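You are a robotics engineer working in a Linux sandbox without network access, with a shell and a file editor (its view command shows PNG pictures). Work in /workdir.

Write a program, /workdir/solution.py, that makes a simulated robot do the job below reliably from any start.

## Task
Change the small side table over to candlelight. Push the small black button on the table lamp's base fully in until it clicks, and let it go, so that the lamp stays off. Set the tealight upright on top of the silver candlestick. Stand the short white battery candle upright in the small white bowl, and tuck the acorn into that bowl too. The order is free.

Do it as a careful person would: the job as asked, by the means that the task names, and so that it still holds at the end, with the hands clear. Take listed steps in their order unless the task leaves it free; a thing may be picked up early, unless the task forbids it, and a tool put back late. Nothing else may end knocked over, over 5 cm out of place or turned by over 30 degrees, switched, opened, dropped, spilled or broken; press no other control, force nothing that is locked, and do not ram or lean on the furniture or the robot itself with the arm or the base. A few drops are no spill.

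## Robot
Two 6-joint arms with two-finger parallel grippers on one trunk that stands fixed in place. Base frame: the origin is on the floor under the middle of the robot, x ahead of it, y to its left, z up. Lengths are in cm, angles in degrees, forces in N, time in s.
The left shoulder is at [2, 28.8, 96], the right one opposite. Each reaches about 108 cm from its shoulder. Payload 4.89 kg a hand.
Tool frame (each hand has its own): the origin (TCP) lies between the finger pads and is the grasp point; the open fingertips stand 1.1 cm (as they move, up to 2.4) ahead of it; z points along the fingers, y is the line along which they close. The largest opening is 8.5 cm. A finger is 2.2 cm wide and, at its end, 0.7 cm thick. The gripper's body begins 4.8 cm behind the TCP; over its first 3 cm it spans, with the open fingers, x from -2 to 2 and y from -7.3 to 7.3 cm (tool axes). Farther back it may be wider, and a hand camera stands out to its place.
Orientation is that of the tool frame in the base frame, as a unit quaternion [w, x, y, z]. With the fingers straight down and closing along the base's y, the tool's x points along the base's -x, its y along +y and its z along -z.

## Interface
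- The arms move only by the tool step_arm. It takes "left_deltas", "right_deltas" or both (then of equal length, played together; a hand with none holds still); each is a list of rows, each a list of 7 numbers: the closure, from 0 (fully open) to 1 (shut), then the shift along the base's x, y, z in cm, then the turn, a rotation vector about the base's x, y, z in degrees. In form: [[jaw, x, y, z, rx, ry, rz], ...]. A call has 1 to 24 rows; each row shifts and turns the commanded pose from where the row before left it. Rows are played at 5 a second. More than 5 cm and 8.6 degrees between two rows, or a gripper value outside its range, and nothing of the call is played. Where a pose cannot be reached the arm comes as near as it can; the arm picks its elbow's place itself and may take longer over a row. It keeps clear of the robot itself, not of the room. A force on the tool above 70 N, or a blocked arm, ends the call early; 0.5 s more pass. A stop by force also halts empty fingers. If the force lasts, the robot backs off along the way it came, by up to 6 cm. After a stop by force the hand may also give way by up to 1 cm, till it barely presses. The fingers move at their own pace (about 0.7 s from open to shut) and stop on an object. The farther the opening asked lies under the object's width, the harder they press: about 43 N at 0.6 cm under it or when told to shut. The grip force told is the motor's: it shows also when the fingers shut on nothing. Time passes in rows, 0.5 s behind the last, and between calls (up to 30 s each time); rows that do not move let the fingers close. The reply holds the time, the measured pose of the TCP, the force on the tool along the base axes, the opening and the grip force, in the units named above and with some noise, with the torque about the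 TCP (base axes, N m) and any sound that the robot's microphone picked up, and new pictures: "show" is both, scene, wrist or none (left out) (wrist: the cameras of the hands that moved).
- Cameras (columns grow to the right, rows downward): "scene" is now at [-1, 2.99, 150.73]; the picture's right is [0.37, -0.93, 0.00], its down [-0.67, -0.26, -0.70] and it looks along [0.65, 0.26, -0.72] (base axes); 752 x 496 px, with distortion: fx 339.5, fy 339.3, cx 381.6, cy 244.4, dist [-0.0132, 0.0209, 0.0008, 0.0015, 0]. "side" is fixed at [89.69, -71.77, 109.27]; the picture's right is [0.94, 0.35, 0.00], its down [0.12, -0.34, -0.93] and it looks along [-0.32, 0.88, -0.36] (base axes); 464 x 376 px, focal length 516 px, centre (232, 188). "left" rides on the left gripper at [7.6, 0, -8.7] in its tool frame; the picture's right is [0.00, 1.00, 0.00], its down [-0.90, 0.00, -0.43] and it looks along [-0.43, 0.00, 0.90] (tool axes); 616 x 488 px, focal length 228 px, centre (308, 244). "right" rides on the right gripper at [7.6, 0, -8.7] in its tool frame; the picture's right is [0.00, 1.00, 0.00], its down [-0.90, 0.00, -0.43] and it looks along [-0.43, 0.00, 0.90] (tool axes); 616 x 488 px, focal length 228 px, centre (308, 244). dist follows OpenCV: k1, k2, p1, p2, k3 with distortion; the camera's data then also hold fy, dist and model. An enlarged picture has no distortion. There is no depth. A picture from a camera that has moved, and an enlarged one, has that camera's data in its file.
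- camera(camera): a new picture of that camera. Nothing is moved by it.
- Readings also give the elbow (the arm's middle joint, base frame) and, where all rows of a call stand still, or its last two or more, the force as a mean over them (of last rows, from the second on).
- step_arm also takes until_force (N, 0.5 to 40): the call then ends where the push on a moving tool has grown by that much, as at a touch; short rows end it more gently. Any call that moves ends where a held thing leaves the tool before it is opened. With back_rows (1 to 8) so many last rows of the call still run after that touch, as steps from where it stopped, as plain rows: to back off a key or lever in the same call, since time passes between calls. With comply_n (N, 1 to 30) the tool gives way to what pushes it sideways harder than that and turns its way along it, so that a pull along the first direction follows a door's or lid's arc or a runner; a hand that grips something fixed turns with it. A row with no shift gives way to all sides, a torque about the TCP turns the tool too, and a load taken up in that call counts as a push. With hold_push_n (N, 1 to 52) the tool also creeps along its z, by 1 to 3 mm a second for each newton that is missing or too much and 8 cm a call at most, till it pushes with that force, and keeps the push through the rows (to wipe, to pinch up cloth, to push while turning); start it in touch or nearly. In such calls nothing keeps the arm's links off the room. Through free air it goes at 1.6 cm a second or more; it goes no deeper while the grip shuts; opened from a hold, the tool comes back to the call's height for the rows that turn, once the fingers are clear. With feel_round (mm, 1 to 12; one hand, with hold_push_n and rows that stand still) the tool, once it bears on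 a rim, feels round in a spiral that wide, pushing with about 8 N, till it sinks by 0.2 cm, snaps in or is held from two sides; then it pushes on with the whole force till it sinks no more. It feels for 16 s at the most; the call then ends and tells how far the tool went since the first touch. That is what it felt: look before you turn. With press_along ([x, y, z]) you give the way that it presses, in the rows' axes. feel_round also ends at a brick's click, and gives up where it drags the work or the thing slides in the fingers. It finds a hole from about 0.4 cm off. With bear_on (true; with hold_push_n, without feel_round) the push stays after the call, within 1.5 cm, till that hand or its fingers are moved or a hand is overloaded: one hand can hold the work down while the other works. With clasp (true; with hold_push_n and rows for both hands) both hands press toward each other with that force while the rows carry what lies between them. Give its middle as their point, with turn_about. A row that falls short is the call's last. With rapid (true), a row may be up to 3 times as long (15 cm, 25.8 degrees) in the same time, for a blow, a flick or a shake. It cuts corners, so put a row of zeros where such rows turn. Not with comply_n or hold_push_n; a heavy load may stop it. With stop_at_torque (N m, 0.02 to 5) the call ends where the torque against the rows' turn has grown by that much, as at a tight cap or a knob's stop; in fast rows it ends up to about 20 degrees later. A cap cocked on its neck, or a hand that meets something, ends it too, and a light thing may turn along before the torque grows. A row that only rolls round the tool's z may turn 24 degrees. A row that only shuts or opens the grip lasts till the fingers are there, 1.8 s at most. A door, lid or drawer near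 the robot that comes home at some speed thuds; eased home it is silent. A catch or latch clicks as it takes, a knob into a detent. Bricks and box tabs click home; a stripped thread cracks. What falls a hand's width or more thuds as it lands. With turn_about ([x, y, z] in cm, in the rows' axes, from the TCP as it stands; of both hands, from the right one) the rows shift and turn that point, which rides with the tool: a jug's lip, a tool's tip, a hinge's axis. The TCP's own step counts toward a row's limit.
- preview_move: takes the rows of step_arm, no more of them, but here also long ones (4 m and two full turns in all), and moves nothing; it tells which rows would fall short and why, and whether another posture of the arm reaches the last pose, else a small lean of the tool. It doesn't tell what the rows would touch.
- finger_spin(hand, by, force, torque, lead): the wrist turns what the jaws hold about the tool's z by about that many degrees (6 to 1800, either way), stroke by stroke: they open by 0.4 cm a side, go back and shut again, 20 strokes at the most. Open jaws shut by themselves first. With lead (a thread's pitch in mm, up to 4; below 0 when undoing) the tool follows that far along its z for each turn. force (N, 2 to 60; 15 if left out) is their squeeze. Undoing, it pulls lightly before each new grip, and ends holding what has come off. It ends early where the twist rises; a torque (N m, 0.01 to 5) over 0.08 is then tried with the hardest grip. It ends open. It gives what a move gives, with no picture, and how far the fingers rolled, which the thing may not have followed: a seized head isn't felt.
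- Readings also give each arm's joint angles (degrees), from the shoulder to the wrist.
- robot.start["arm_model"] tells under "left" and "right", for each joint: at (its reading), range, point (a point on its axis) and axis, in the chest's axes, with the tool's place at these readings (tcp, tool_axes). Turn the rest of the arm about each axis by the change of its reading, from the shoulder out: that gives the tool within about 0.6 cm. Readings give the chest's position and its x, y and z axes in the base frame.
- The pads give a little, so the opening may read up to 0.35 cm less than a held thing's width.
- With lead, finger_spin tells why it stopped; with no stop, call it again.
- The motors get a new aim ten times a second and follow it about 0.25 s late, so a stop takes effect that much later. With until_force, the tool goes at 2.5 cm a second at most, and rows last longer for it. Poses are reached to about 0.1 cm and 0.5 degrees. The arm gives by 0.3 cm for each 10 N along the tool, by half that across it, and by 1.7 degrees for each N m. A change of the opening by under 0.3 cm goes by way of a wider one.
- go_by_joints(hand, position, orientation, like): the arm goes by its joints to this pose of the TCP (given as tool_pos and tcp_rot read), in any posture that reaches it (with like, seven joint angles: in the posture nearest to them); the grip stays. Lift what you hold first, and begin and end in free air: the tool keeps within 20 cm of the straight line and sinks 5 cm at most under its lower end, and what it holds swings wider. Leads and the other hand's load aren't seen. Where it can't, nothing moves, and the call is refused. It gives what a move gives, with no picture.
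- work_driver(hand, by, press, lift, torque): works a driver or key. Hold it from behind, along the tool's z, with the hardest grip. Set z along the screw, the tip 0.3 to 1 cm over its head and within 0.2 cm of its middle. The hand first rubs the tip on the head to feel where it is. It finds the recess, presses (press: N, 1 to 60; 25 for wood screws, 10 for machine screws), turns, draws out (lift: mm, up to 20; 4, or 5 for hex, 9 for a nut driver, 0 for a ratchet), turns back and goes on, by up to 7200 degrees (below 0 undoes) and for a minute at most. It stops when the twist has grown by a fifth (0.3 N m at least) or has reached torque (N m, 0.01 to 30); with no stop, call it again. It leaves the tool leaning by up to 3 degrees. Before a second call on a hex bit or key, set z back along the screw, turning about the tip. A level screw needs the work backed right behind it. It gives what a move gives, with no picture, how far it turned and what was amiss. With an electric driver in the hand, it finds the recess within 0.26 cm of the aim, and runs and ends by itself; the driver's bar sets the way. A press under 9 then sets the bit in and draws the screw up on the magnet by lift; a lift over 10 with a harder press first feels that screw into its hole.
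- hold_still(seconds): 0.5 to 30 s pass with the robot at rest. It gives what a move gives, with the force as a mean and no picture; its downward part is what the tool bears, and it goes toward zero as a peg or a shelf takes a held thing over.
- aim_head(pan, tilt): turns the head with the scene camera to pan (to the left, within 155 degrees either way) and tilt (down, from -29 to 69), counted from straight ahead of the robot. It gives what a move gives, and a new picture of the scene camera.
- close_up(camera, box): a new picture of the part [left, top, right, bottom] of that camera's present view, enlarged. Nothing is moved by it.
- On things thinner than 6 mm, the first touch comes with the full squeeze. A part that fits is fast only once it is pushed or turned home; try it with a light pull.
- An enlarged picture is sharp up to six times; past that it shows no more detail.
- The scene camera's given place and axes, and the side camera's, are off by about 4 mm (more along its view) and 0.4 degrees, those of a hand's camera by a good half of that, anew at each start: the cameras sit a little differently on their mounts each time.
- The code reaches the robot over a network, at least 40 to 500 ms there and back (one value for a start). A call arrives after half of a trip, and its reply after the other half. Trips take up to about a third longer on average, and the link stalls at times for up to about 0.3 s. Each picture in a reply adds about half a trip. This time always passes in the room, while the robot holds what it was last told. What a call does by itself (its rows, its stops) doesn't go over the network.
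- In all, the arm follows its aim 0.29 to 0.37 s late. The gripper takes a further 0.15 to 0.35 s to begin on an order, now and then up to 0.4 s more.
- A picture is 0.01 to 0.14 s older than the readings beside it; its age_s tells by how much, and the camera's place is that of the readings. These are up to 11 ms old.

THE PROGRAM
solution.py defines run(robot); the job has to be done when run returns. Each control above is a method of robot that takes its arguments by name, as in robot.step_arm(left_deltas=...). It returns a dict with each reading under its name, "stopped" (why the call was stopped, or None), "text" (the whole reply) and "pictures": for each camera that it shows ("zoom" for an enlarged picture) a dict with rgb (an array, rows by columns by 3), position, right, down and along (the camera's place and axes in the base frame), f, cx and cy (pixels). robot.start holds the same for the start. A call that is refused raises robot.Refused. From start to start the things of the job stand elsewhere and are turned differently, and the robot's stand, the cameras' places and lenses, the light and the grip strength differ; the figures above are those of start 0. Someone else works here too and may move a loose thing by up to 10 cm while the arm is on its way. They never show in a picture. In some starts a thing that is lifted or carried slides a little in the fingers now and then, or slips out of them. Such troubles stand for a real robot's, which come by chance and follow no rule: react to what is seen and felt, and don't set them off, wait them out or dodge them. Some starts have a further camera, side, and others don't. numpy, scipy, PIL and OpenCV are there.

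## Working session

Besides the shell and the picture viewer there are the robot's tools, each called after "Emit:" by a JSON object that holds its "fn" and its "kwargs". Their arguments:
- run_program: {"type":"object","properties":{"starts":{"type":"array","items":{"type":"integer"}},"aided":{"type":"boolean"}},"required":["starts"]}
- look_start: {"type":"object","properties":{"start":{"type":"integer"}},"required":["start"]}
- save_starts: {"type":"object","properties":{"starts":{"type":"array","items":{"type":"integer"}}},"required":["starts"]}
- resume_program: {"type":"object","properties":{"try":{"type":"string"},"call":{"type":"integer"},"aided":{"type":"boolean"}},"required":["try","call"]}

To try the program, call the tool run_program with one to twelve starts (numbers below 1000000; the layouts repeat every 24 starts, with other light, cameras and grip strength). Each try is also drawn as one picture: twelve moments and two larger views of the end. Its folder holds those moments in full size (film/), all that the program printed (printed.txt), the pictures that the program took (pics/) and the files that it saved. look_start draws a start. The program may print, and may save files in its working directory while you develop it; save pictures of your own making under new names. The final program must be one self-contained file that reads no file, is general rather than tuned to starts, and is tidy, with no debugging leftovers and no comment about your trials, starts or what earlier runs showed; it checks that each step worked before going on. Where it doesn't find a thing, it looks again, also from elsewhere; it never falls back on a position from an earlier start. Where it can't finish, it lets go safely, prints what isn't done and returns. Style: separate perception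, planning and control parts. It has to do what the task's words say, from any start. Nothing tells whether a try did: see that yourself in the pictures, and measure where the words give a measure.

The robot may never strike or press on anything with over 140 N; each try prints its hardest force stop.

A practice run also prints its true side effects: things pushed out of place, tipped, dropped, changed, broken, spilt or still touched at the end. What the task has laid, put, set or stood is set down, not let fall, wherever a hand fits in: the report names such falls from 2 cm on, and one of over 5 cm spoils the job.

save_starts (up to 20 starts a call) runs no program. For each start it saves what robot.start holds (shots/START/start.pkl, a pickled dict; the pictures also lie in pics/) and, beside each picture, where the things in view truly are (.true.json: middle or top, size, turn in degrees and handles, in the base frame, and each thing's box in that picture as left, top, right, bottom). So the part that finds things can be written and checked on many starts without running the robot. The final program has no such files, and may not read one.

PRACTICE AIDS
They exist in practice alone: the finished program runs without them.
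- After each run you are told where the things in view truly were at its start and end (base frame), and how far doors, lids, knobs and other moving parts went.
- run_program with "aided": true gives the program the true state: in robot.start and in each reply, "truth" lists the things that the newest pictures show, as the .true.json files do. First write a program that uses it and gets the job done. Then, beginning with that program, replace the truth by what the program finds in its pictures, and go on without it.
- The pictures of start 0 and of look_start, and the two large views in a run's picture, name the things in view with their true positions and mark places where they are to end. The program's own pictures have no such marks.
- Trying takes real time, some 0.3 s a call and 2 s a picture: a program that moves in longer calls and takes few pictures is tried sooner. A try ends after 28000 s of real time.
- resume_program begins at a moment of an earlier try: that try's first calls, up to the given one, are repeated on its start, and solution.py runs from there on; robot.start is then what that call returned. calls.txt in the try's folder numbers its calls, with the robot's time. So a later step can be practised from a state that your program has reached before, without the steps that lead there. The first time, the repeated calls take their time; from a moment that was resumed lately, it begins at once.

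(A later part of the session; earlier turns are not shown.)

```bash
cd /workdir; cat > dump.py <<'E'
import pickle, json, glob, numpy as np
for i in range(40):
    s=pickle.load(open(f'shots/{i}/start.pkl','rb'))
    T={}
    for f in glob.glob(f'shots/{i}/pics/*.true.json'):
        for t in json.load(open(f))['things']: T[t['name']]=t
    g=lambda n: '%5.1f %5.1f'%tuple(T[n]['centre'][:2]) if n in T else '---'
    print('%2d'%i,len(s['pictures']),'L',s['left_tool_pos'],'R',s['right_tool_pos'],'|tea',g('tealight'),'|cand',g('short battery candle'),'|ac',g('acorn'),'|bowl',g('small bowl'),'|stick',g('candlestick'),'|lamp',g('table lamp'),'|sw',g('table lamp switch'), T['tealight']['foot_top_z'][0], [t['tilt'] for t in T.values() if t.get('tilt')], s['pictures']['left']['f'],s['pictures']['scene']['f'])
E
python3 dump.py
python3 - <<'E'
from PIL import Image
for cam in ['scene','right','side']:
    ims=[Image.open(f'/workdir/shots/{i}/pics/000_{cam}.png') for i in (1,4,7,10,13,16,19,22,25)]
    w,h=ims[0].size
    M=Image.new('RGB',(w*3,h*3))
    for k,im in enumerate(ims): M.paste(im,(k%3*w,k//3*h))
    M.save(f'/workdir/pics/m_{cam}.png')
E
```

```text
 0 4 L [44.51, 16.34, 98.76] R [56.25, -27.32, 92.7] |tea  76.8  -6.7 |cand  84.0  -5.0 |ac  76.0  -0.8 |bowl  65.0  -2.0 |stick  64.0  10.5 |lamp  74.1  24.0 |sw  76.9  19.4 61.0 [] 228.4 339.5
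 1 4 L [42.32, 21.4, 90.86] R [65.05, -30.35, 90.21] |tea  76.2  -2.9 |cand  84.0  -5.0 |ac  82.0   3.0 |bowl  65.0  -2.0 |stick  64.0  10.5 |lamp  74.1  24.0 |sw  76.9  19.4 61.0 [] 228.4 355.5
 2 4 L [42.05, 21.95, 91.92] R [67.06, -28.3, 89.82] |tea  76.5  -1.7 |cand  84.0  -5.0 |ac  82.0   3.0 |bowl  65.0  -2.0 |stick  64.0  10.5 |lamp  74.1  24.0 |sw  76.9  19.4 61.0 [] 228.4 325.4
 3 4 L [42.79, 20.47, 96.96] R [65.46, -23.11, 92.93] |tea  76.1  -4.8 |cand  84.0  -5.9 |ac  82.0   3.0 |bowl  65.0  -2.0 |stick  64.0  10.5 |lamp  74.1  24.0 |sw  76.9  19.4 61.0 [] 228.4 295.6
 4 4 L [43.63, 18.58, 90.06] R [53.0, -18.29, 95.79] |tea  75.5  -1.6 |cand  84.0  -5.0 |ac  82.0   3.0 |bowl  65.0  -2.0 |stick  64.0  10.5 |lamp  74.1  24.0 |sw  76.9  19.4 61.0 [] 228.4 387.0
 5 4 L [43.13, 19.7, 97.19] R [60.75, -21.04, 92.88] |tea  75.5  -6.0 |cand  84.0  -5.0 |ac  74.6  -0.5 |bowl  65.0  -2.0 |stick  64.0  10.5 |lamp  74.1  24.0 |sw  76.9  19.4 61.0 [] 228.4 351.8
 6 4 L [35.87, 14.83, 92.92] R [57.52, -22.92, 94.62] |tea  70.5  -6.0 |cand  78.6  -4.0 |ac  69.4  -0.9 |bowl  60.0  -2.0 |stick  59.0  10.5 |lamp  69.1  24.0 |sw  71.9  19.4 61.0 [] 228.4 365.7
 7 4 L [42.58, 20.92, 93.09] R [57.7, -20.06, 96.25] |tea  75.6  -4.0 |cand  84.0  -5.0 |ac  82.0   3.0 |bowl  65.0  -2.0 |stick  64.0  10.5 |lamp  74.1  24.0 |sw  76.9  19.4 61.0 [] 228.4 395.4
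 8 4 L [35.86, 14.83, 91.82] R [67.8, -27.34, 89.22] |tea  70.5  -6.0 |cand  79.1  -3.7 |ac  77.0   3.0 |bowl  60.0  -2.0 |stick  59.0  10.5 |lamp  69.1  24.0 |sw  71.9  19.4 61.0 [] 228.4 353.5
 9 4 L [36.52, 13.12, 96.39] R [66.29, -32.95, 92.06] |tea  70.5  -6.0 |cand  79.0  -5.0 |ac  70.2  -1.1 |bowl  60.0  -2.0 |stick  59.0  10.5 |lamp  69.1  24.0 |sw  71.9  19.4 61.0 [] 228.4 284.0
10 4 L [40.9, 24.02, 89.64] R [73.61, -33.38, 90.16] |tea  72.2  -3.5 |cand  79.0  -5.0 |ac  77.0   3.0 |bowl  60.0  -2.0 |stick  59.0  10.5 |lamp  69.1  24.0 |sw  71.9  19.4 61.0 [] 228.4 309.3
11 4 L [35.91, 14.72, 90.55] R [72.19, -30.63, 95.6] |tea  71.7  -4.4 |cand  79.0  -5.0 |ac  77.0   3.0 |bowl  60.0  -2.0 |stick  59.0  10.5 |lamp  69.1  24.0 |sw  71.9  19.4 61.0 [] 228.4 319.4
12 4 L [35.6, 15.46, 90.19] R [65.1, -22.95, 95.64] |tea  70.5  -6.0 |cand  79.0  -5.0 |ac  71.7  -0.4 |bowl  60.0  -2.0 |stick  59.0  10.5 |lamp  69.1  24.0 |sw  71.9  19.4 61.0 [] 228.4 286.9
13 4 L [36.32, 13.66, 92.75] R [61.63, -23.02, 95.27] |tea  70.0  -4.6 |cand  76.9  -6.3 |ac  77.0   3.0 |bowl  60.0  -2.0 |stick  59.0  10.5 |lamp  69.1  24.0 |sw  71.9  19.4 61.0 [] 228.4 352.2
14 4 L [42.06, 21.91, 98.68] R [63.93, -31.01, 89.63] |tea  76.0  -2.0 |cand  84.0  -5.0 |ac  82.0   3.0 |bowl  65.0  -2.0 |stick  64.0  10.5 |lamp  74.1  24.0 |sw  76.9  19.4 61.0 [] 228.4 329.0
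15 4 L [41.27, 23.39, 92.58] R [67.62, -27.78, 97.54] |tea  76.3  -4.4 |cand  84.0  -5.0 |ac  82.0   3.0 |bowl  65.0  -2.0 |stick  64.0  10.5 |lamp  74.1  24.0 |sw  76.9  19.4 61.0 [] 228.4 305.9
16 4 L [44.12, 17.42, 98.69] R [59.06, -18.79, 89.92] |tea  75.6  -3.7 |cand  84.0  -5.0 |ac  82.0   3.0 |bowl  65.0  -2.0 |stick  64.0  10.5 |lamp  74.1  24.0 |sw  76.9  19.4 61.0 [] 228.4 332.3
17 4 L [44.53, 16.35, 92.41] R [59.98, -28.06, 95.26] |tea  75.5  -6.0 |cand  84.0  -5.0 |ac  79.8   0.6 |bowl  65.0  -2.0 |stick  64.0  10.5 |lamp  74.1  24.0 |sw  76.9  19.4 61.0 [] 228.4 291.1
18 4 L [42.21, 21.6, 95.2] R [68.92, -26.19, 94.51] |tea  75.4  -3.1 |cand  84.0  -5.0 |ac  82.0   3.0 |bowl  65.0  -2.0 |stick  64.0  10.5 |lamp  74.1  24.0 |sw  76.9  19.4 61.0 [] 228.4 350.5
19 4 L [43.94, 17.87, 90.87] R [69.85, -32.71, 91.07] |tea  75.0  -6.4 |cand  84.0  -5.0 |ac  82.0   3.0 |bowl  65.0  -2.0 |stick  64.0  10.5 |lamp  74.1  24.0 |sw  76.9  19.4 61.0 [] 228.4 320.5
20 4 L [41.34, 23.27, 93.24] R [67.66, -19.0, 93.28] |tea  77.1  -4.4 |cand  84.0  -5.0 |ac  82.0   3.0 |bowl  65.0  -2.0 |stick  64.0  10.5 |lamp  74.1  24.0 |sw  76.9  19.4 61.0 [] 228.4 299.9
21 4 L [41.59, 22.79, 94.9] R [65.22, -21.93, 96.88] |tea  75.7  -2.4 |cand  82.7  -6.4 |ac  82.0   3.0 |bowl  65.0  -2.0 |stick  64.0  10.5 |lamp  74.1  24.0 |sw  76.9  19.4 61.0 [] 228.4 346.0
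22 4 L [42.95, 20.09, 89.52] R [66.64, -28.44, 97.55] |tea  76.0  -1.0 |cand  84.0  -5.0 |ac  82.0   3.0 |bowl  65.0  -2.0 |stick  64.0  10.5 |lamp  74.1  24.0 |sw  76.9  19.4 61.0 [] 228.4 320.6
23 4 L [42.89, 20.28, 95.82] R [54.07, -14.74, 98.85] |tea  71.3  -1.7 |cand  79.0  -5.8 |ac  77.0   3.0 |bowl  60.0  -2.0 |stick  59.0  10.5 |lamp  69.1  24.0 |sw  71.9  19.4 61.0 [] 228.4 292.3
24 4 L [43.29, 19.38, 98.61] R [64.25, -27.0, 97.21] |tea  76.8  -6.7 |cand  84.0  -5.0 |ac  76.0  -0.8 |bowl  65.0  -2.0 |stick  64.0  10.5 |lamp  74.1  24.0 |sw  76.9  19.4 61.0 [] 228.4 395.5
25 4 L [44.57, 16.21, 98.36] R [57.03, -21.41, 88.96] |tea  76.2  -2.9 |cand  84.0  -5.0 |ac  82.0   3.0 |bowl  65.0  -2.0 |stick  64.0  10.5 |lamp  74.1  24.0 |sw  76.9  19.4 61.0 [] 228.4 289.4
26 4 L [41.17, 23.56, 99.57] R [62.05, -17.29, 91.94] |tea  76.5  -1.7 |cand  84.0  -5.0 |ac  82.0   3.0 |bowl  65.0  -2.0 |stick  64.0  10.5 |lamp  74.1  24.0 |sw  76.9  19.4 61.0 [] 228.4 346.1
27 4 L [43.04, 19.85, 92.46] R [61.74, -28.83, 95.07] |tea  76.1  -4.8 |cand  84.0  -5.9 |ac  82.0   3.0 |bowl  65.0  -2.0 |stick  64.0  10.5 |lamp  74.1  24.0 |sw  76.9  19.4 61.0 [] 228.4 387.9
28 4 L [42.18, 21.71, 94.11] R [64.62, -30.25, 89.14] |tea  75.5  -1.6 |cand  84.0  -5.0 |ac  82.0   3.0 |bowl  65.0  -2.0 |stick  64.0  10.5 |lamp  74.1  24.0 |sw  76.9  19.4 61.0 [] 228.4 310.4
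29 4 L [44.79, 15.61, 90.2] R [53.46, -26.2, 91.48] |tea  75.5  -6.0 |cand  84.0  -5.0 |ac  74.6  -0.5 |bowl  65.0  -2.0 |stick  64.0  10.5 |lamp  74.1  24.0 |sw  76.9  19.4 61.0 [] 228.4 343.0
30 4 L [41.83, 22.39, 98.54] R [58.33, -23.53, 99.87] |tea  70.5  -6.0 |cand  78.6  -4.0 |ac  69.4  -0.9 |bowl  60.0  -2.0 |stick  59.0  10.5 |lamp  69.1  24.0 |sw  71.9  19.4 61.0 [] 228.4 313.0
31 4 L [44.41, 16.61, 95.93] R [65.94, -27.8, 95.82] |tea  75.6  -4.0 |cand  84.0  -5.0 |ac  82.0   3.0 |bowl  65.0  -2.0 |stick  64.0  10.5 |lamp  74.1  24.0 |sw  76.9  19.4 61.0 [] 228.4 354.2
32 4 L [42.55, 20.96, 96.12] R [70.54, -21.36, 90.41] |tea  70.5  -6.0 |cand  79.1  -3.7 |ac  77.0   3.0 |bowl  60.0  -2.0 |stick  59.0  10.5 |lamp  69.1  24.0 |sw  71.9  19.4 61.0 [] 228.4 339.6
33 4 L [42.52, 20.98, 91.8] R [66.5, -27.97, 98.08] |tea  70.5  -6.0 |cand  79.0  -5.0 |ac  70.2  -1.1 |bowl  60.0  -2.0 |stick  59.0  10.5 |lamp  69.1  24.0 |sw  71.9  19.4 61.0 [] 228.4 354.6
34 4 L [41.91, 22.25, 98.95] R [58.6, -15.8, 90.84] |tea  72.2  -3.5 |cand  79.0  -5.0 |ac  77.0   3.0 |bowl  60.0  -2.0 |stick  59.0  10.5 |lamp  69.1  24.0 |sw  71.9  19.4 61.0 [] 228.4 306.0
35 4 L [41.86, 22.3, 92.95] R [61.64, -22.82, 98.0] |tea  71.7  -4.4 |cand  79.0  -5.0 |ac  77.0   3.0 |bowl  60.0  -2.0 |stick  59.0  10.5 |lamp  69.1  24.0 |sw  71.9  19.4 61.0 [] 228.4 326.5
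36 4 L [42.29, 21.48, 96.88] R [71.42, -26.56, 98.46] |tea  70.5  -6.0 |cand  79.0  -5.0 |ac  71.7  -0.4 |bowl  60.0  -2.0 |stick  59.0  10.5 |lamp  69.1  24.0 |sw  71.9  19.4 61.0 [] 228.4 343.0
37 4 L [40.99, 23.82, 92.38] R [55.63, -27.28, 89.84] |tea  70.0  -4.6 |cand  76.9  -6.3 |ac  77.0   3.0 |bowl  60.0  -2.0 |stick  59.0  10.5 |lamp  69.1  24.0 |sw  71.9  19.4 61.0 [] 228.4 344.7
38 4 L [43.76, 18.29, 91.96] R [58.08, -28.21, 94.37] |tea  76.0  -2.0 |cand  84.0  -5.0 |ac  82.0   3.0 |bowl  65.0  -2.0 |stick  64.0  10.5 |lamp  74.1  24.0 |sw  76.9  19.4 61.0 [] 228.4 341.3
39 4 L [43.14, 19.66, 97.07] R [69.54, -25.02, 94.11] |tea  76.3  -4.4 |cand  84.0  -5.0 |ac  82.0   3.0 |bowl  65.0  -2.0 |stick  64.0  10.5 |lamp  74.1  24.0 |sw  76.9  19.4 61.0 [] 228.4 355.9
```

View /workdir/pics/m_scene.png

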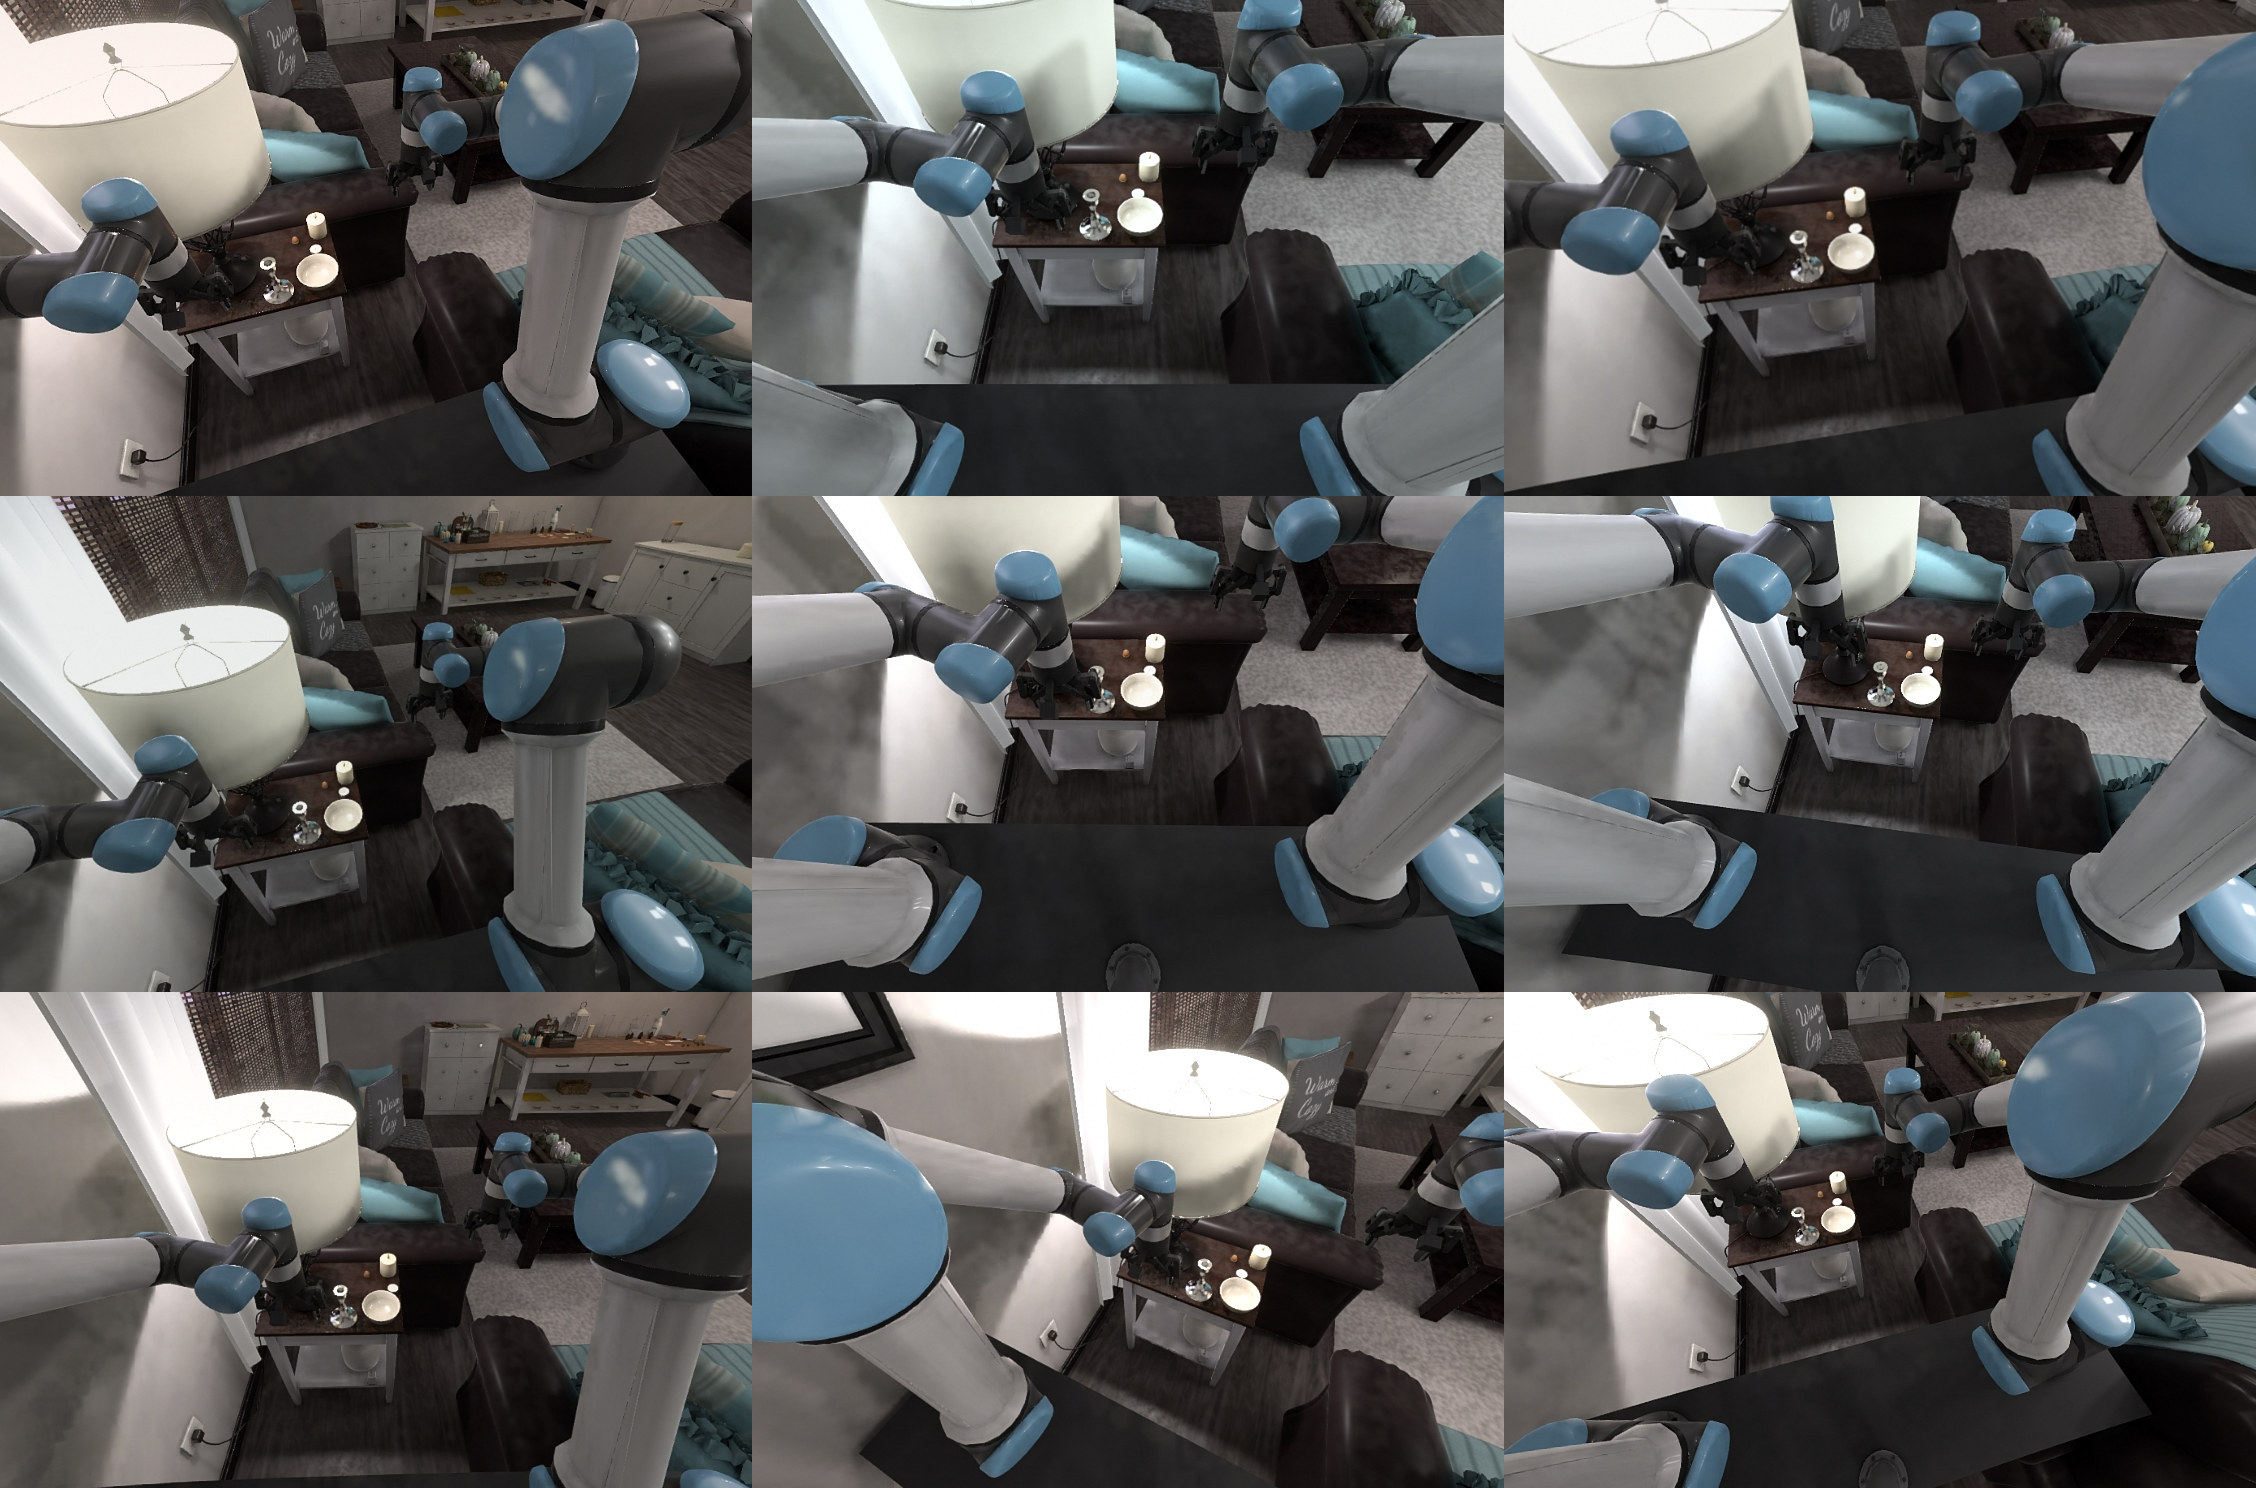

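View /workdir/pics/m_side.png

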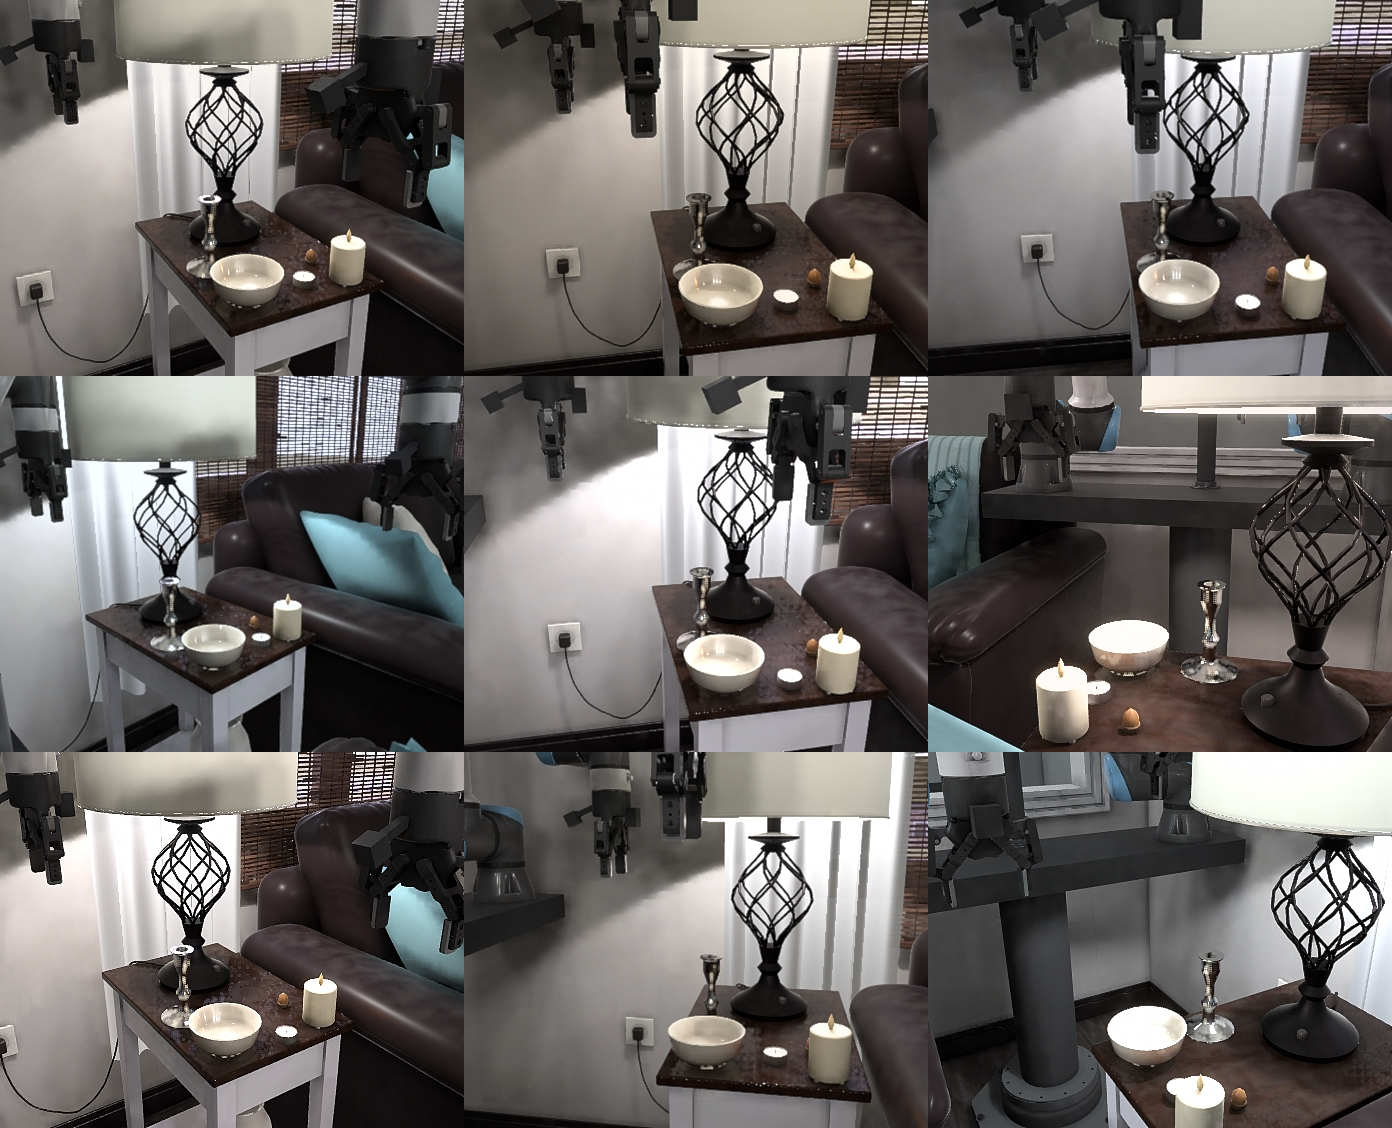

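```bash
mkdir -p /workdir/dev; cd /workdir; cat > dev/base.py <<'E'
import numpy as np, cv2, pickle
from scipy.spatial.transform import Rotation as Rot

def unit(v):
    v=np.asarray(v,float); return v/np.linalg.norm(v)
def quat2R(q): return Rot.from_quat([q[1],q[2],q[3],q[0]]).as_matrix()
def toolR(yaw=0,lean=0,lean_dir=None):
    """fingers down, camera towards azimuth yaw+180; lean: wrist moved towards azimuth lean_dir"""
    R=Rot.from_euler('z',yaw,degrees=True).as_matrix()@np.diag([-1.,1,-1])
    if lean_dir is None: lean_dir=yaw+180
    a=np.radians(lean_dir)
    return Rot.from_rotvec(np.radians(lean)*np.array([-np.sin(a),np.cos(a),0])).as_matrix()@R
def project(p,P):
    d=np.atleast_2d(P)-p['position']
    z=d@p['along']; x=d@p['right']/z; y=d@p['down']/z
    if 'dist' in p:
        k1,k2,p1,p2,k3=p['dist']; r=x*x+y*y; g=1+k1*r+k2*r*r+k3*r**3
        x,y=x*g+2*p1*x*y+p2*(r+2*x*x), y*g+p1*(r+2*y*y)+2*p2*x*y
    return np.c_[p['cx']+p['f']*x,p['cy']+p.get('fy',p['f'])*y]
class Bot:
    def __init__(s,robot):
        s.r=robot; s.last=robot.start; s.jaw={'left':0.,'right':0.}
    def pose(s,h): return np.array(s.last[h+'_tool_pos'],float),quat2R(s.last[h+'_tcp_rot'])
    def step(s,h,rows,**k):
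        k.setdefault('show','none')
        s.last=s.r.step_arm(**{h+'_deltas':[[float(x) for x in r] for r in rows]},**k)
        if s.last['stopped']: print('STOP',s.last['stopped'])
        return s.last
    def move(s,h,p=None,R=None,jaw=None,cm=4,deg=8,**k):
        p0,R0=s.pose(h)
        if jaw is not None: s.jaw[h]=jaw
        d=np.zeros(3) if p is None else np.array(p,float)-p0
        w=np.zeros(3) if R is None else Rot.from_matrix(R@R0.T).as_rotvec(degrees=True)
        n=int(max(1,np.ceil(np.linalg.norm(d)/cm),np.ceil(np.linalg.norm(w)/deg)))
        rows=[[s.jaw[h],*(d/n),*(w/n)]]*n
        for i in range(0,n,24):
            r=s.step(h,rows[i:i+24],**k)
            if r['stopped']: break
        return r
    def zoom(s,cam,pic,P,rad):
        c=project(pic,P)[0]; h=pic['f']*rad/((np.array(P)-pic['position'])@pic['along'])
        H,W=pic['rgb'].shape[:2]
        box=[int(max(0,c[0]-h*W/H)),int(max(0,c[1]-h)),int(min(W,c[0]+h*W/H)),int(min(H,c[1]+h))]
        r=s.r.close_up(camera=cam,box=box); z=r['pictures']['zoom']
        print(cam,box,z['rgb'].shape,z['f'],z['cx'],z['cy'],z['along'],pic['along'],list(r.keys()))
        return z
E
cat dev/base.py > solution.py; cat >> solution.py <<'E'
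def run(robot):
    b=Bot(robot)
    T={t['name']:t for t in robot.start['truth']} if isinstance(robot.start['truth'],list) else robot.start['truth']
    print(robot.start['truth'])
    side=robot.start['pictures']['side']
    for n,r in (('table lamp switch',5),('candlestick',8),('small bowl',6),('short battery candle',7),('acorn',4)):
        b.zoom('side',side,T[n]['centre'],r)
    b.move('left',[32,22,92])
    r=robot.aim_head(pan=5,tilt=50); print(r['text'])
    b.zoom('scene',r['pictures']['scene'],[72,8,63],22)
    b.move('right',[70,-25,88],toolR(60,20))
    r=b.move('right',[70,-12,82],toolR(60,20),show='both'); print(r['text'])
    for n,rr in (('table lamp switch',6),('candlestick',8),('small bowl',8),('short battery candle',7),('acorn',5)):
        b.zoom('right',r['pictures']['right'],T[n]['centre'],rr)
    robot.camera(camera='side')
    robot.camera(camera='left')
E
```

```text
(no output)
```

Emit:
{"fn": "run_program", "kwargs": {"starts": [0], "aided": true}}

```text
start 0: the program ran to its end; ended at 9 s after 17 calls; force stops 0; side effects: none; picture: runs/003_start0/film.png
truly, at the start (base frame, cm): table lamp switch middle [76.9, 19.4, 64.3], slid to -0.0 (shut 0.0, open 0.3); tealight middle [76.8, -6.7, 61.8], turned 154.0 degrees; candlestick middle [64.0, 10.5, 68.0], turned 0.0 degrees; short battery candle middle [84.0, -5.0, 65.9], turned 0.0 degrees; acorn bowl top [65.0, -2.0, 61.4], turned 0.0 degrees; acorn middle [76.0, -0.8, 62.5], turned 89.0 degrees; small bowl middle [65.0, -2.0, 63.5], turned 0.0 degrees; table lamp middle [74.1, 24.0, 94.3], turned 0.0 degrees
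truly, at the end (base frame, cm): table lamp switch middle [76.9, 19.4, 64.3], slid to -0.0 (shut 0.0, open 0.3); tealight middle [76.8, -6.7, 61.8], turned 154.0 degrees; candlestick middle [64.0, 10.5, 68.0], turned 0.0 degrees; short battery candle middle [84.0, -5.0, 65.9], turned 0.0 degrees; acorn bowl top [65.0, -2.0, 61.4], turned 0.0 degrees; acorn middle [76.0, -0.8, 62.5], turned 89.0 degrees; small bowl middle [65.0, -2.0, 63.5], turned 0.0 degrees; table lamp middle [74.1, 24.0, 94.3], turned 0.0 degrees
truly, parts that move: table lamp switch slides from 0 (shut) to 3 (open) mm: -0 at the start, -0 to -0 on the way, -0 at the end
es: [13.1, -19.5, 0.0, 139.6, 120.1, 90.0, 13.2]
left_elbow: [-7.91, 44.54, 136.1]
right_tool_pos: [56.24, -27.29, 92.7]
right_tcp_rot: [0.0, 0.0, 1.0, 0.0]
right_ft_force: [0.1, 0.1, 0.1]
right_ft_torque: [0.01, -0.01, -0.01]
right_opening: 8.53
right_grasp_force: 0.0
right_joint angles: [1.5, 10.1, 0.0, 112.2, 122.3, 90.0, 1.5]
right_elbow: [13.28, -41.17, 137.64]
chest position: [-0.0, -0.0, 96.01]
chest axes: [[1.0, 0.0, 0.0], [0.0, 1.0, 0.0], [0.0, 0.0, 1.0]]
head pan, tilt: [5.1, 50.1]
scene [279, 178, 478, 309] (497, 752, 3) 1280.9 388.3 252.1 [ 0.6396  0.0569 -0.7666] [ 0.6396  0.057  -0.7666] ['stopped', 'text', '3.77 times; it has an f, cx and cy of its own', 'truth', 'pictures']
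clock: 8.0
left_tool_pos: [31.91, 22.17, 92.19]
left_tcp_rot: [0.0, 0.0, 1.0, 0.0]
left_ft_force: [0.1, 0.1, 0.7]
left_ft_torque: [0.02, -0.02, 0.02]
left_opening: 8.5
left_grasp_force: 0.1
left_joint angles: [13.2, -19.4, 0.0, 139.6, 120.1, 90.0, 13.2]
left_elbow: [-7.91, 44.54, 136.1]
right_tool_pos: [70.14, -12.02, 81.84]
right_tcp_rot: [0.149, -0.493, 0.853, 0.087]
right_ft_force: [-1.1, -0.4, 0.1]
right_ft_torque: [-0.02, 0.0, 0.01]
right_opening: 8.53
right_grasp_force: 0.1
right_joint angles: [8.8, 36.6, 0.0, 98.4, 147.6, 74.5, -49.5]
right_elbow: [30.86, -37.53, 130.09]
right joints allow a turn about the tool's z of: [220.0, -120.0]
chest position: [-0.0, 0.01, 96.01]
chest axes: [[1.0, 0.0001, 0.0], [-0.0001, 1.0, -0.0001], [0.0, 0.0001, 1.0]]
head pan, tilt: [5.1, 50.1]
right [318, 274, 395, 334] (488, 616, 3) 1827.3 -80.0 -236.0 [ 0.3554  0.6185 -0.7008] [ 0.3543  0.6173 -0.7024] ['stopped', 'text', '8.00 times; it has an f, cx and cy of its own', 'truth', 'pictures']
right [352, 220, 494, 332] (488, 616, 3) 990.8 -190.9 105.2 [ 0.3555  0.6187 -0.7006] [ 0.3543  0.6173 -0.7024] ['stopped', 'text', '4.34 times; it has an f, cx and cy of its own', 'truth', 'pictures']
right [301, 133, 464, 261] (488, 616, 3) 863.2 26.5 421.6 [ 0.3554  0.6188 -0.7006] [ 0.3543  0.6173 -0.7024] ['stopped', 'text', '3.78 times; it has an f, cx and cy of its own', 'truth', 'pictures']
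right [181, 199, 309, 300] (488, 616, 3) 1099.2 611.2 217.5 [ 0.3554  0.6188 -0.7005] [ 0.3543  0.6173 -0.7024] ['stopped', 'text', '4.81 times; it has an f, cx and cy of its own', 'truth', 'pictures']
right [268, 197, 353, 265] (488, 616, 3) 1639.2 290.1 337.3 [ 0.3554  0.6188 -0.7005] [ 0.3543  0.6173 -0.7024] ['stopped', 'text', '7.18 times; it has an f, cx and cy of its own', 'truth', 'pictures']
```

```bash
cd /workdir; ls runs/003_start0 runs/003_start0/pics; cat runs/003_start0/calls.txt; head -c 2500 runs/003_start0/printed.txt; cat > dev/mont.py <<'E'
import sys
from PIL import Image
out,cols,w=sys.argv[1],int(sys.argv[2]),int(sys.argv[3])
ims=[Image.open(f).convert('RGB') for f in sys.argv[4:]]
ims=[i.resize((w,int(i.size[1]*w/i.size[0])),Image.LANCZOS) for i in ims]
h=max(i.size[1] for i in ims)
M=Image.new('RGB',(w*cols,h*((len(ims)+cols-1)//cols)))
for k,im in enumerate(ims): M.paste(im,(k%cols*w,k//cols*h))
M.save(out)
E
python3 dev/mont.py pics/a.png 3 600 runs/003_start0/pics/*zoom*.png
```

```text
runs/003_start0:
calls.txt
film
film.png
pics
printed.txt
solution.py

runs/003_start0/pics:
000_left.json
000_left.png
000_right.json
000_right.png
000_scene.json
000_scene.png
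000_side.json
000_side.png
001_zoom.json
001_zoom.png
002_zoom.json
002_zoom.png
003_zoom.json
003_zoom.png
004_zoom.json
004_zoom.png
005_zoom.json
005_zoom.png
007_scene.json
007_scene.png
008_zoom.json
008_zoom.png
010_right.json
010_right.png
010_scene.json
010_scene.png
011_zoom.json
011_zoom.png
012_zoom.json
012_zoom.png
013_zoom.json
013_zoom.png
014_zoom.json
014_zoom.png
015_zoom.json
015_zoom.png
016_side.json
016_side.png
017_left.json
017_left.png
1 0.2 s close_up
2 0.3 s close_up
3 0.5 s close_up
4 0.6 s close_up
5 0.8 s close_up
6 2.4 s step_arm
7 3.7 s aim_head
8 4.0 s close_up
9 6.4 s step_arm
10 8.0 s step_arm
11 8.2 s close_up
12 8.4 s close_up
13 8.6 s close_up
14 8.8 s close_up
15 8.9 s close_up
16 9.1 s camera
17 9.2 s camera
[{'name': 'table lamp switch', 'centre': [76.9, 19.4, 64.3], 'handles': [[76.9, 19.4, 64.9]], 'moves': 'slides', 'axis': [0.0, 0.0, -1.0], 'now': -0.0, 'shut_open': [0.0, 0.3]}, {'name': 'tealight', 'centre': [76.8, -6.7, 61.8], 'size': [3.8, 3.8, 1.7], 'yaw': 154.0, 'tilt': 0, 'foot_top_z': [61.0, 62.7]}, {'name': 'candlestick', 'centre': [64.0, 10.5, 68.0], 'size': [9.0, 9.0, 14.0], 'yaw': 0.0, 'tilt': 0, 'foot_top_z': [61.0, 75.0]}, {'name': 'short battery candle', 'centre': [84.0, -5.0, 65.9], 'size': [6.0, 6.0, 9.9], 'yaw': 0.0, 'tilt': 0, 'foot_top_z': [61.0, 70.9]}, {'name': 'acorn bowl', 'top': [65.0, -2.0, 61.4], 'size': [5.5, 5.5], 'yaw': 0.0}, {'name': 'acorn', 'centre': [76.0, -0.8, 62.5], 'size': [2.4, 2.4, 3.1], 'yaw': 89.0, 'tilt': 0, 'foot_top_z': [61.0, 64.1]}, {'name': 'small bowl', 'centre': [65.0, -2.0, 63.5], 'size': [12.4, 12.1, 5.1], 'yaw': 0.0, 'tilt': 0, 'foot_top_z': [61.0, 66.1]}, {'name': 'table lamp', 'centre': [74.1, 24.0, 94.3], 'size': [41.6, 41.6, 66.6], 'yaw': 0.0, 'tilt': 0, 'foot_top_z': [61.0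, 127.6]}]
side [301, 211, 365, 263] (376, 464, 3) 3734.9 -498.3 -166.3 [-0.3238  0.8752 -0.3596] [-0.3238  0.8752 -0.3596] ['stopped', 'text', '7.23 times; it has an f, cx and cy of its own', 'truth', 'pictures']
side [202, 185, 309, 272] (376, 464, 3) 2232.3 130.4 13.0 [-0.3238  0.8752 -0.3596] [-0.3238  0.8752 -0.3596] ['stopped', 'text', '4.32 times; it has an f, cx and cy of its own', 'truth', 'pictures']
side [193, 249, 283, 321] (376, 464, 3) 2663.0 201.1 -312.1 [-0.3238  0.8752 -0.3596] [-0.3238  0.8752 -0.3596] ['stopped', 'text', '5.16 times; it has an f, cx and cy of its own', 'truth', 'pictures']
side [294, 257, 412, 353] (376, 464, 3) 2023.1 -241.9 -270.3 [-0.3238  0.8752 -0.3596] [-0.3238  0.8752 -0.3596] ['stopped', 'text', '3.92 times; it has an f, cx and cy of its own', 'truth', 'pictures']
side [274, 274, 335, 324] (376, 464, 3) 3884.3 -313.2 -646.7 [-0.3238  0.8752 -0.3596] [-0.3238  0.8752 -0.3596] ['stopped', 'text', '7.52 times; it has an f, cx and cy of its own', 'truth', 'pictures']
clock: 3.7
left_tool_pos: [31.9, 22.17, 92.18]
left_tcp_rot: [0.0, 0.0, 1.0, 0.0]
left_ft_force: [-0.8, -0.2, -0.4]
left_ft_torque: [0.0, -0.01, 0.02]
left_opening: 8.5
left_grasp_force: 0.1
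left_joint angles: [13.1, -19.5, 0.0, 139.6, 120.1, 90.0, 13.2]
left_elbow: [-7.91, 44.54, 136.1]
right_tool_pos: [56.24, -27.29, 92.7]
right_tcp_rot: [0.0, 0.0, 1.0, 0.0]
right_ft_force: [0.1, 0.1, 0.1]
right_ft_torque: [0.01, -0.01, -0.01]
r
```

View /workdir/pics/a.png

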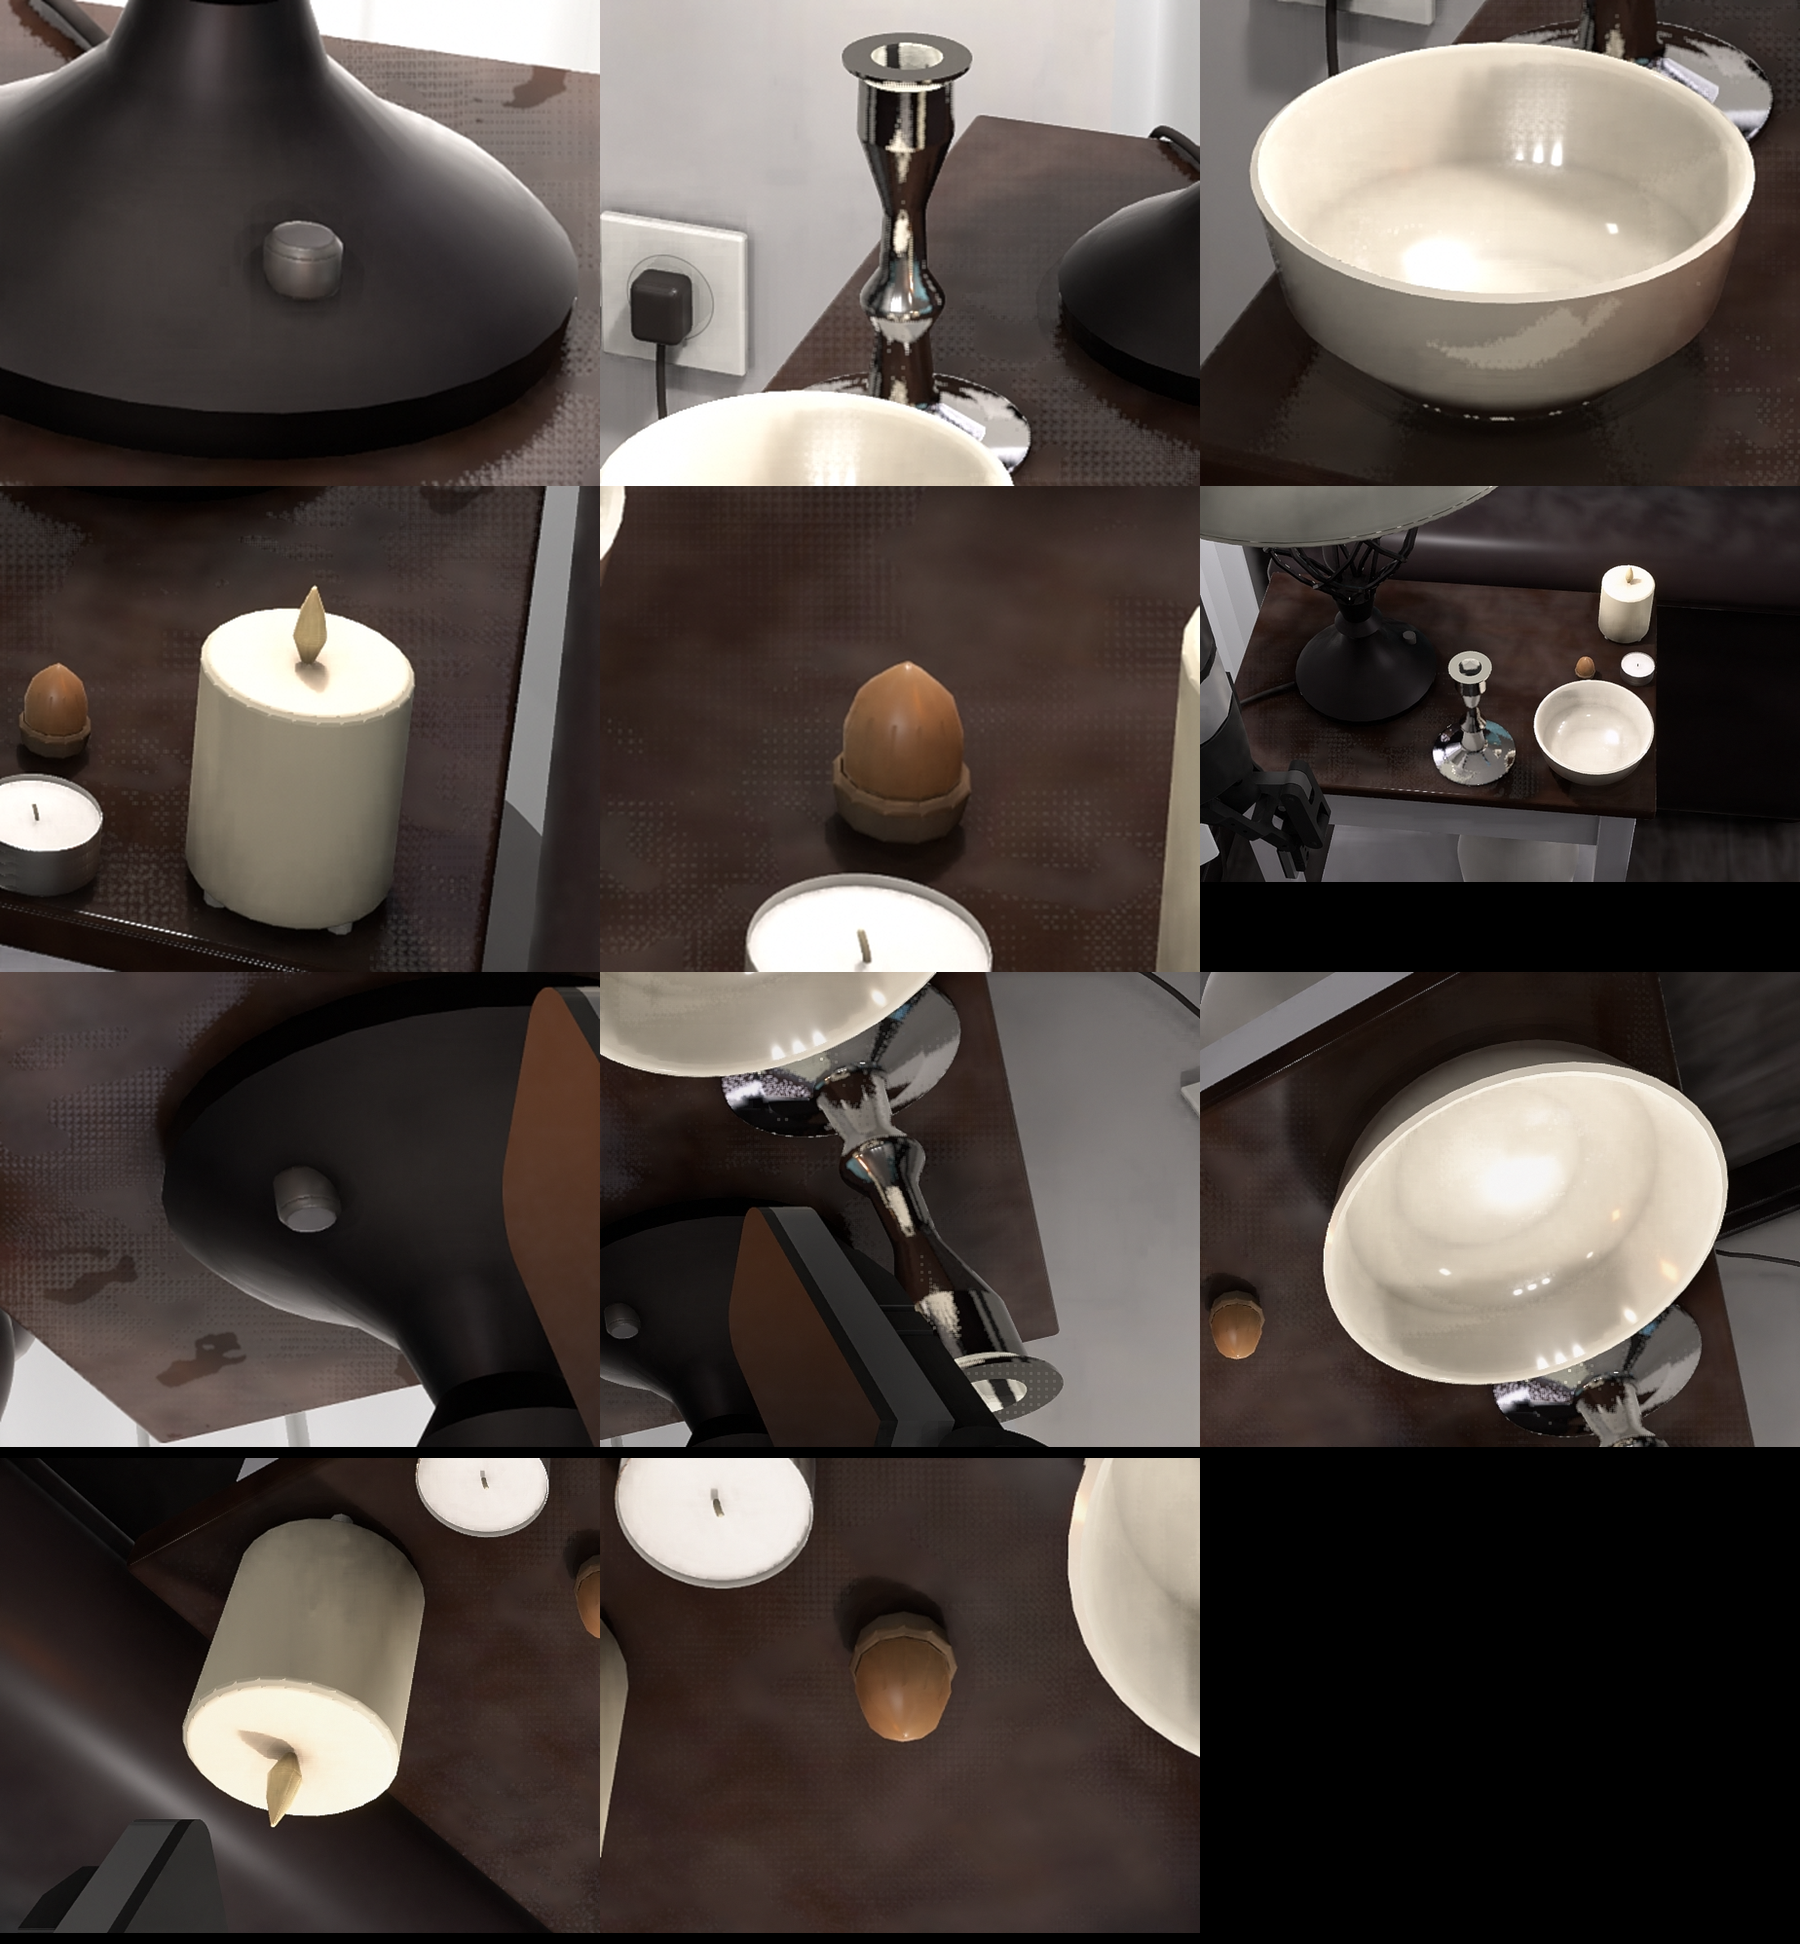

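```bash
cd /workdir; P=runs/003_start0/pics; python3 dev/mont.py pics/a.png 2 750 $P/010_right.png $P/010_scene.png $P/016_side.png $P/017_left.png
```

```text
(no output)
```

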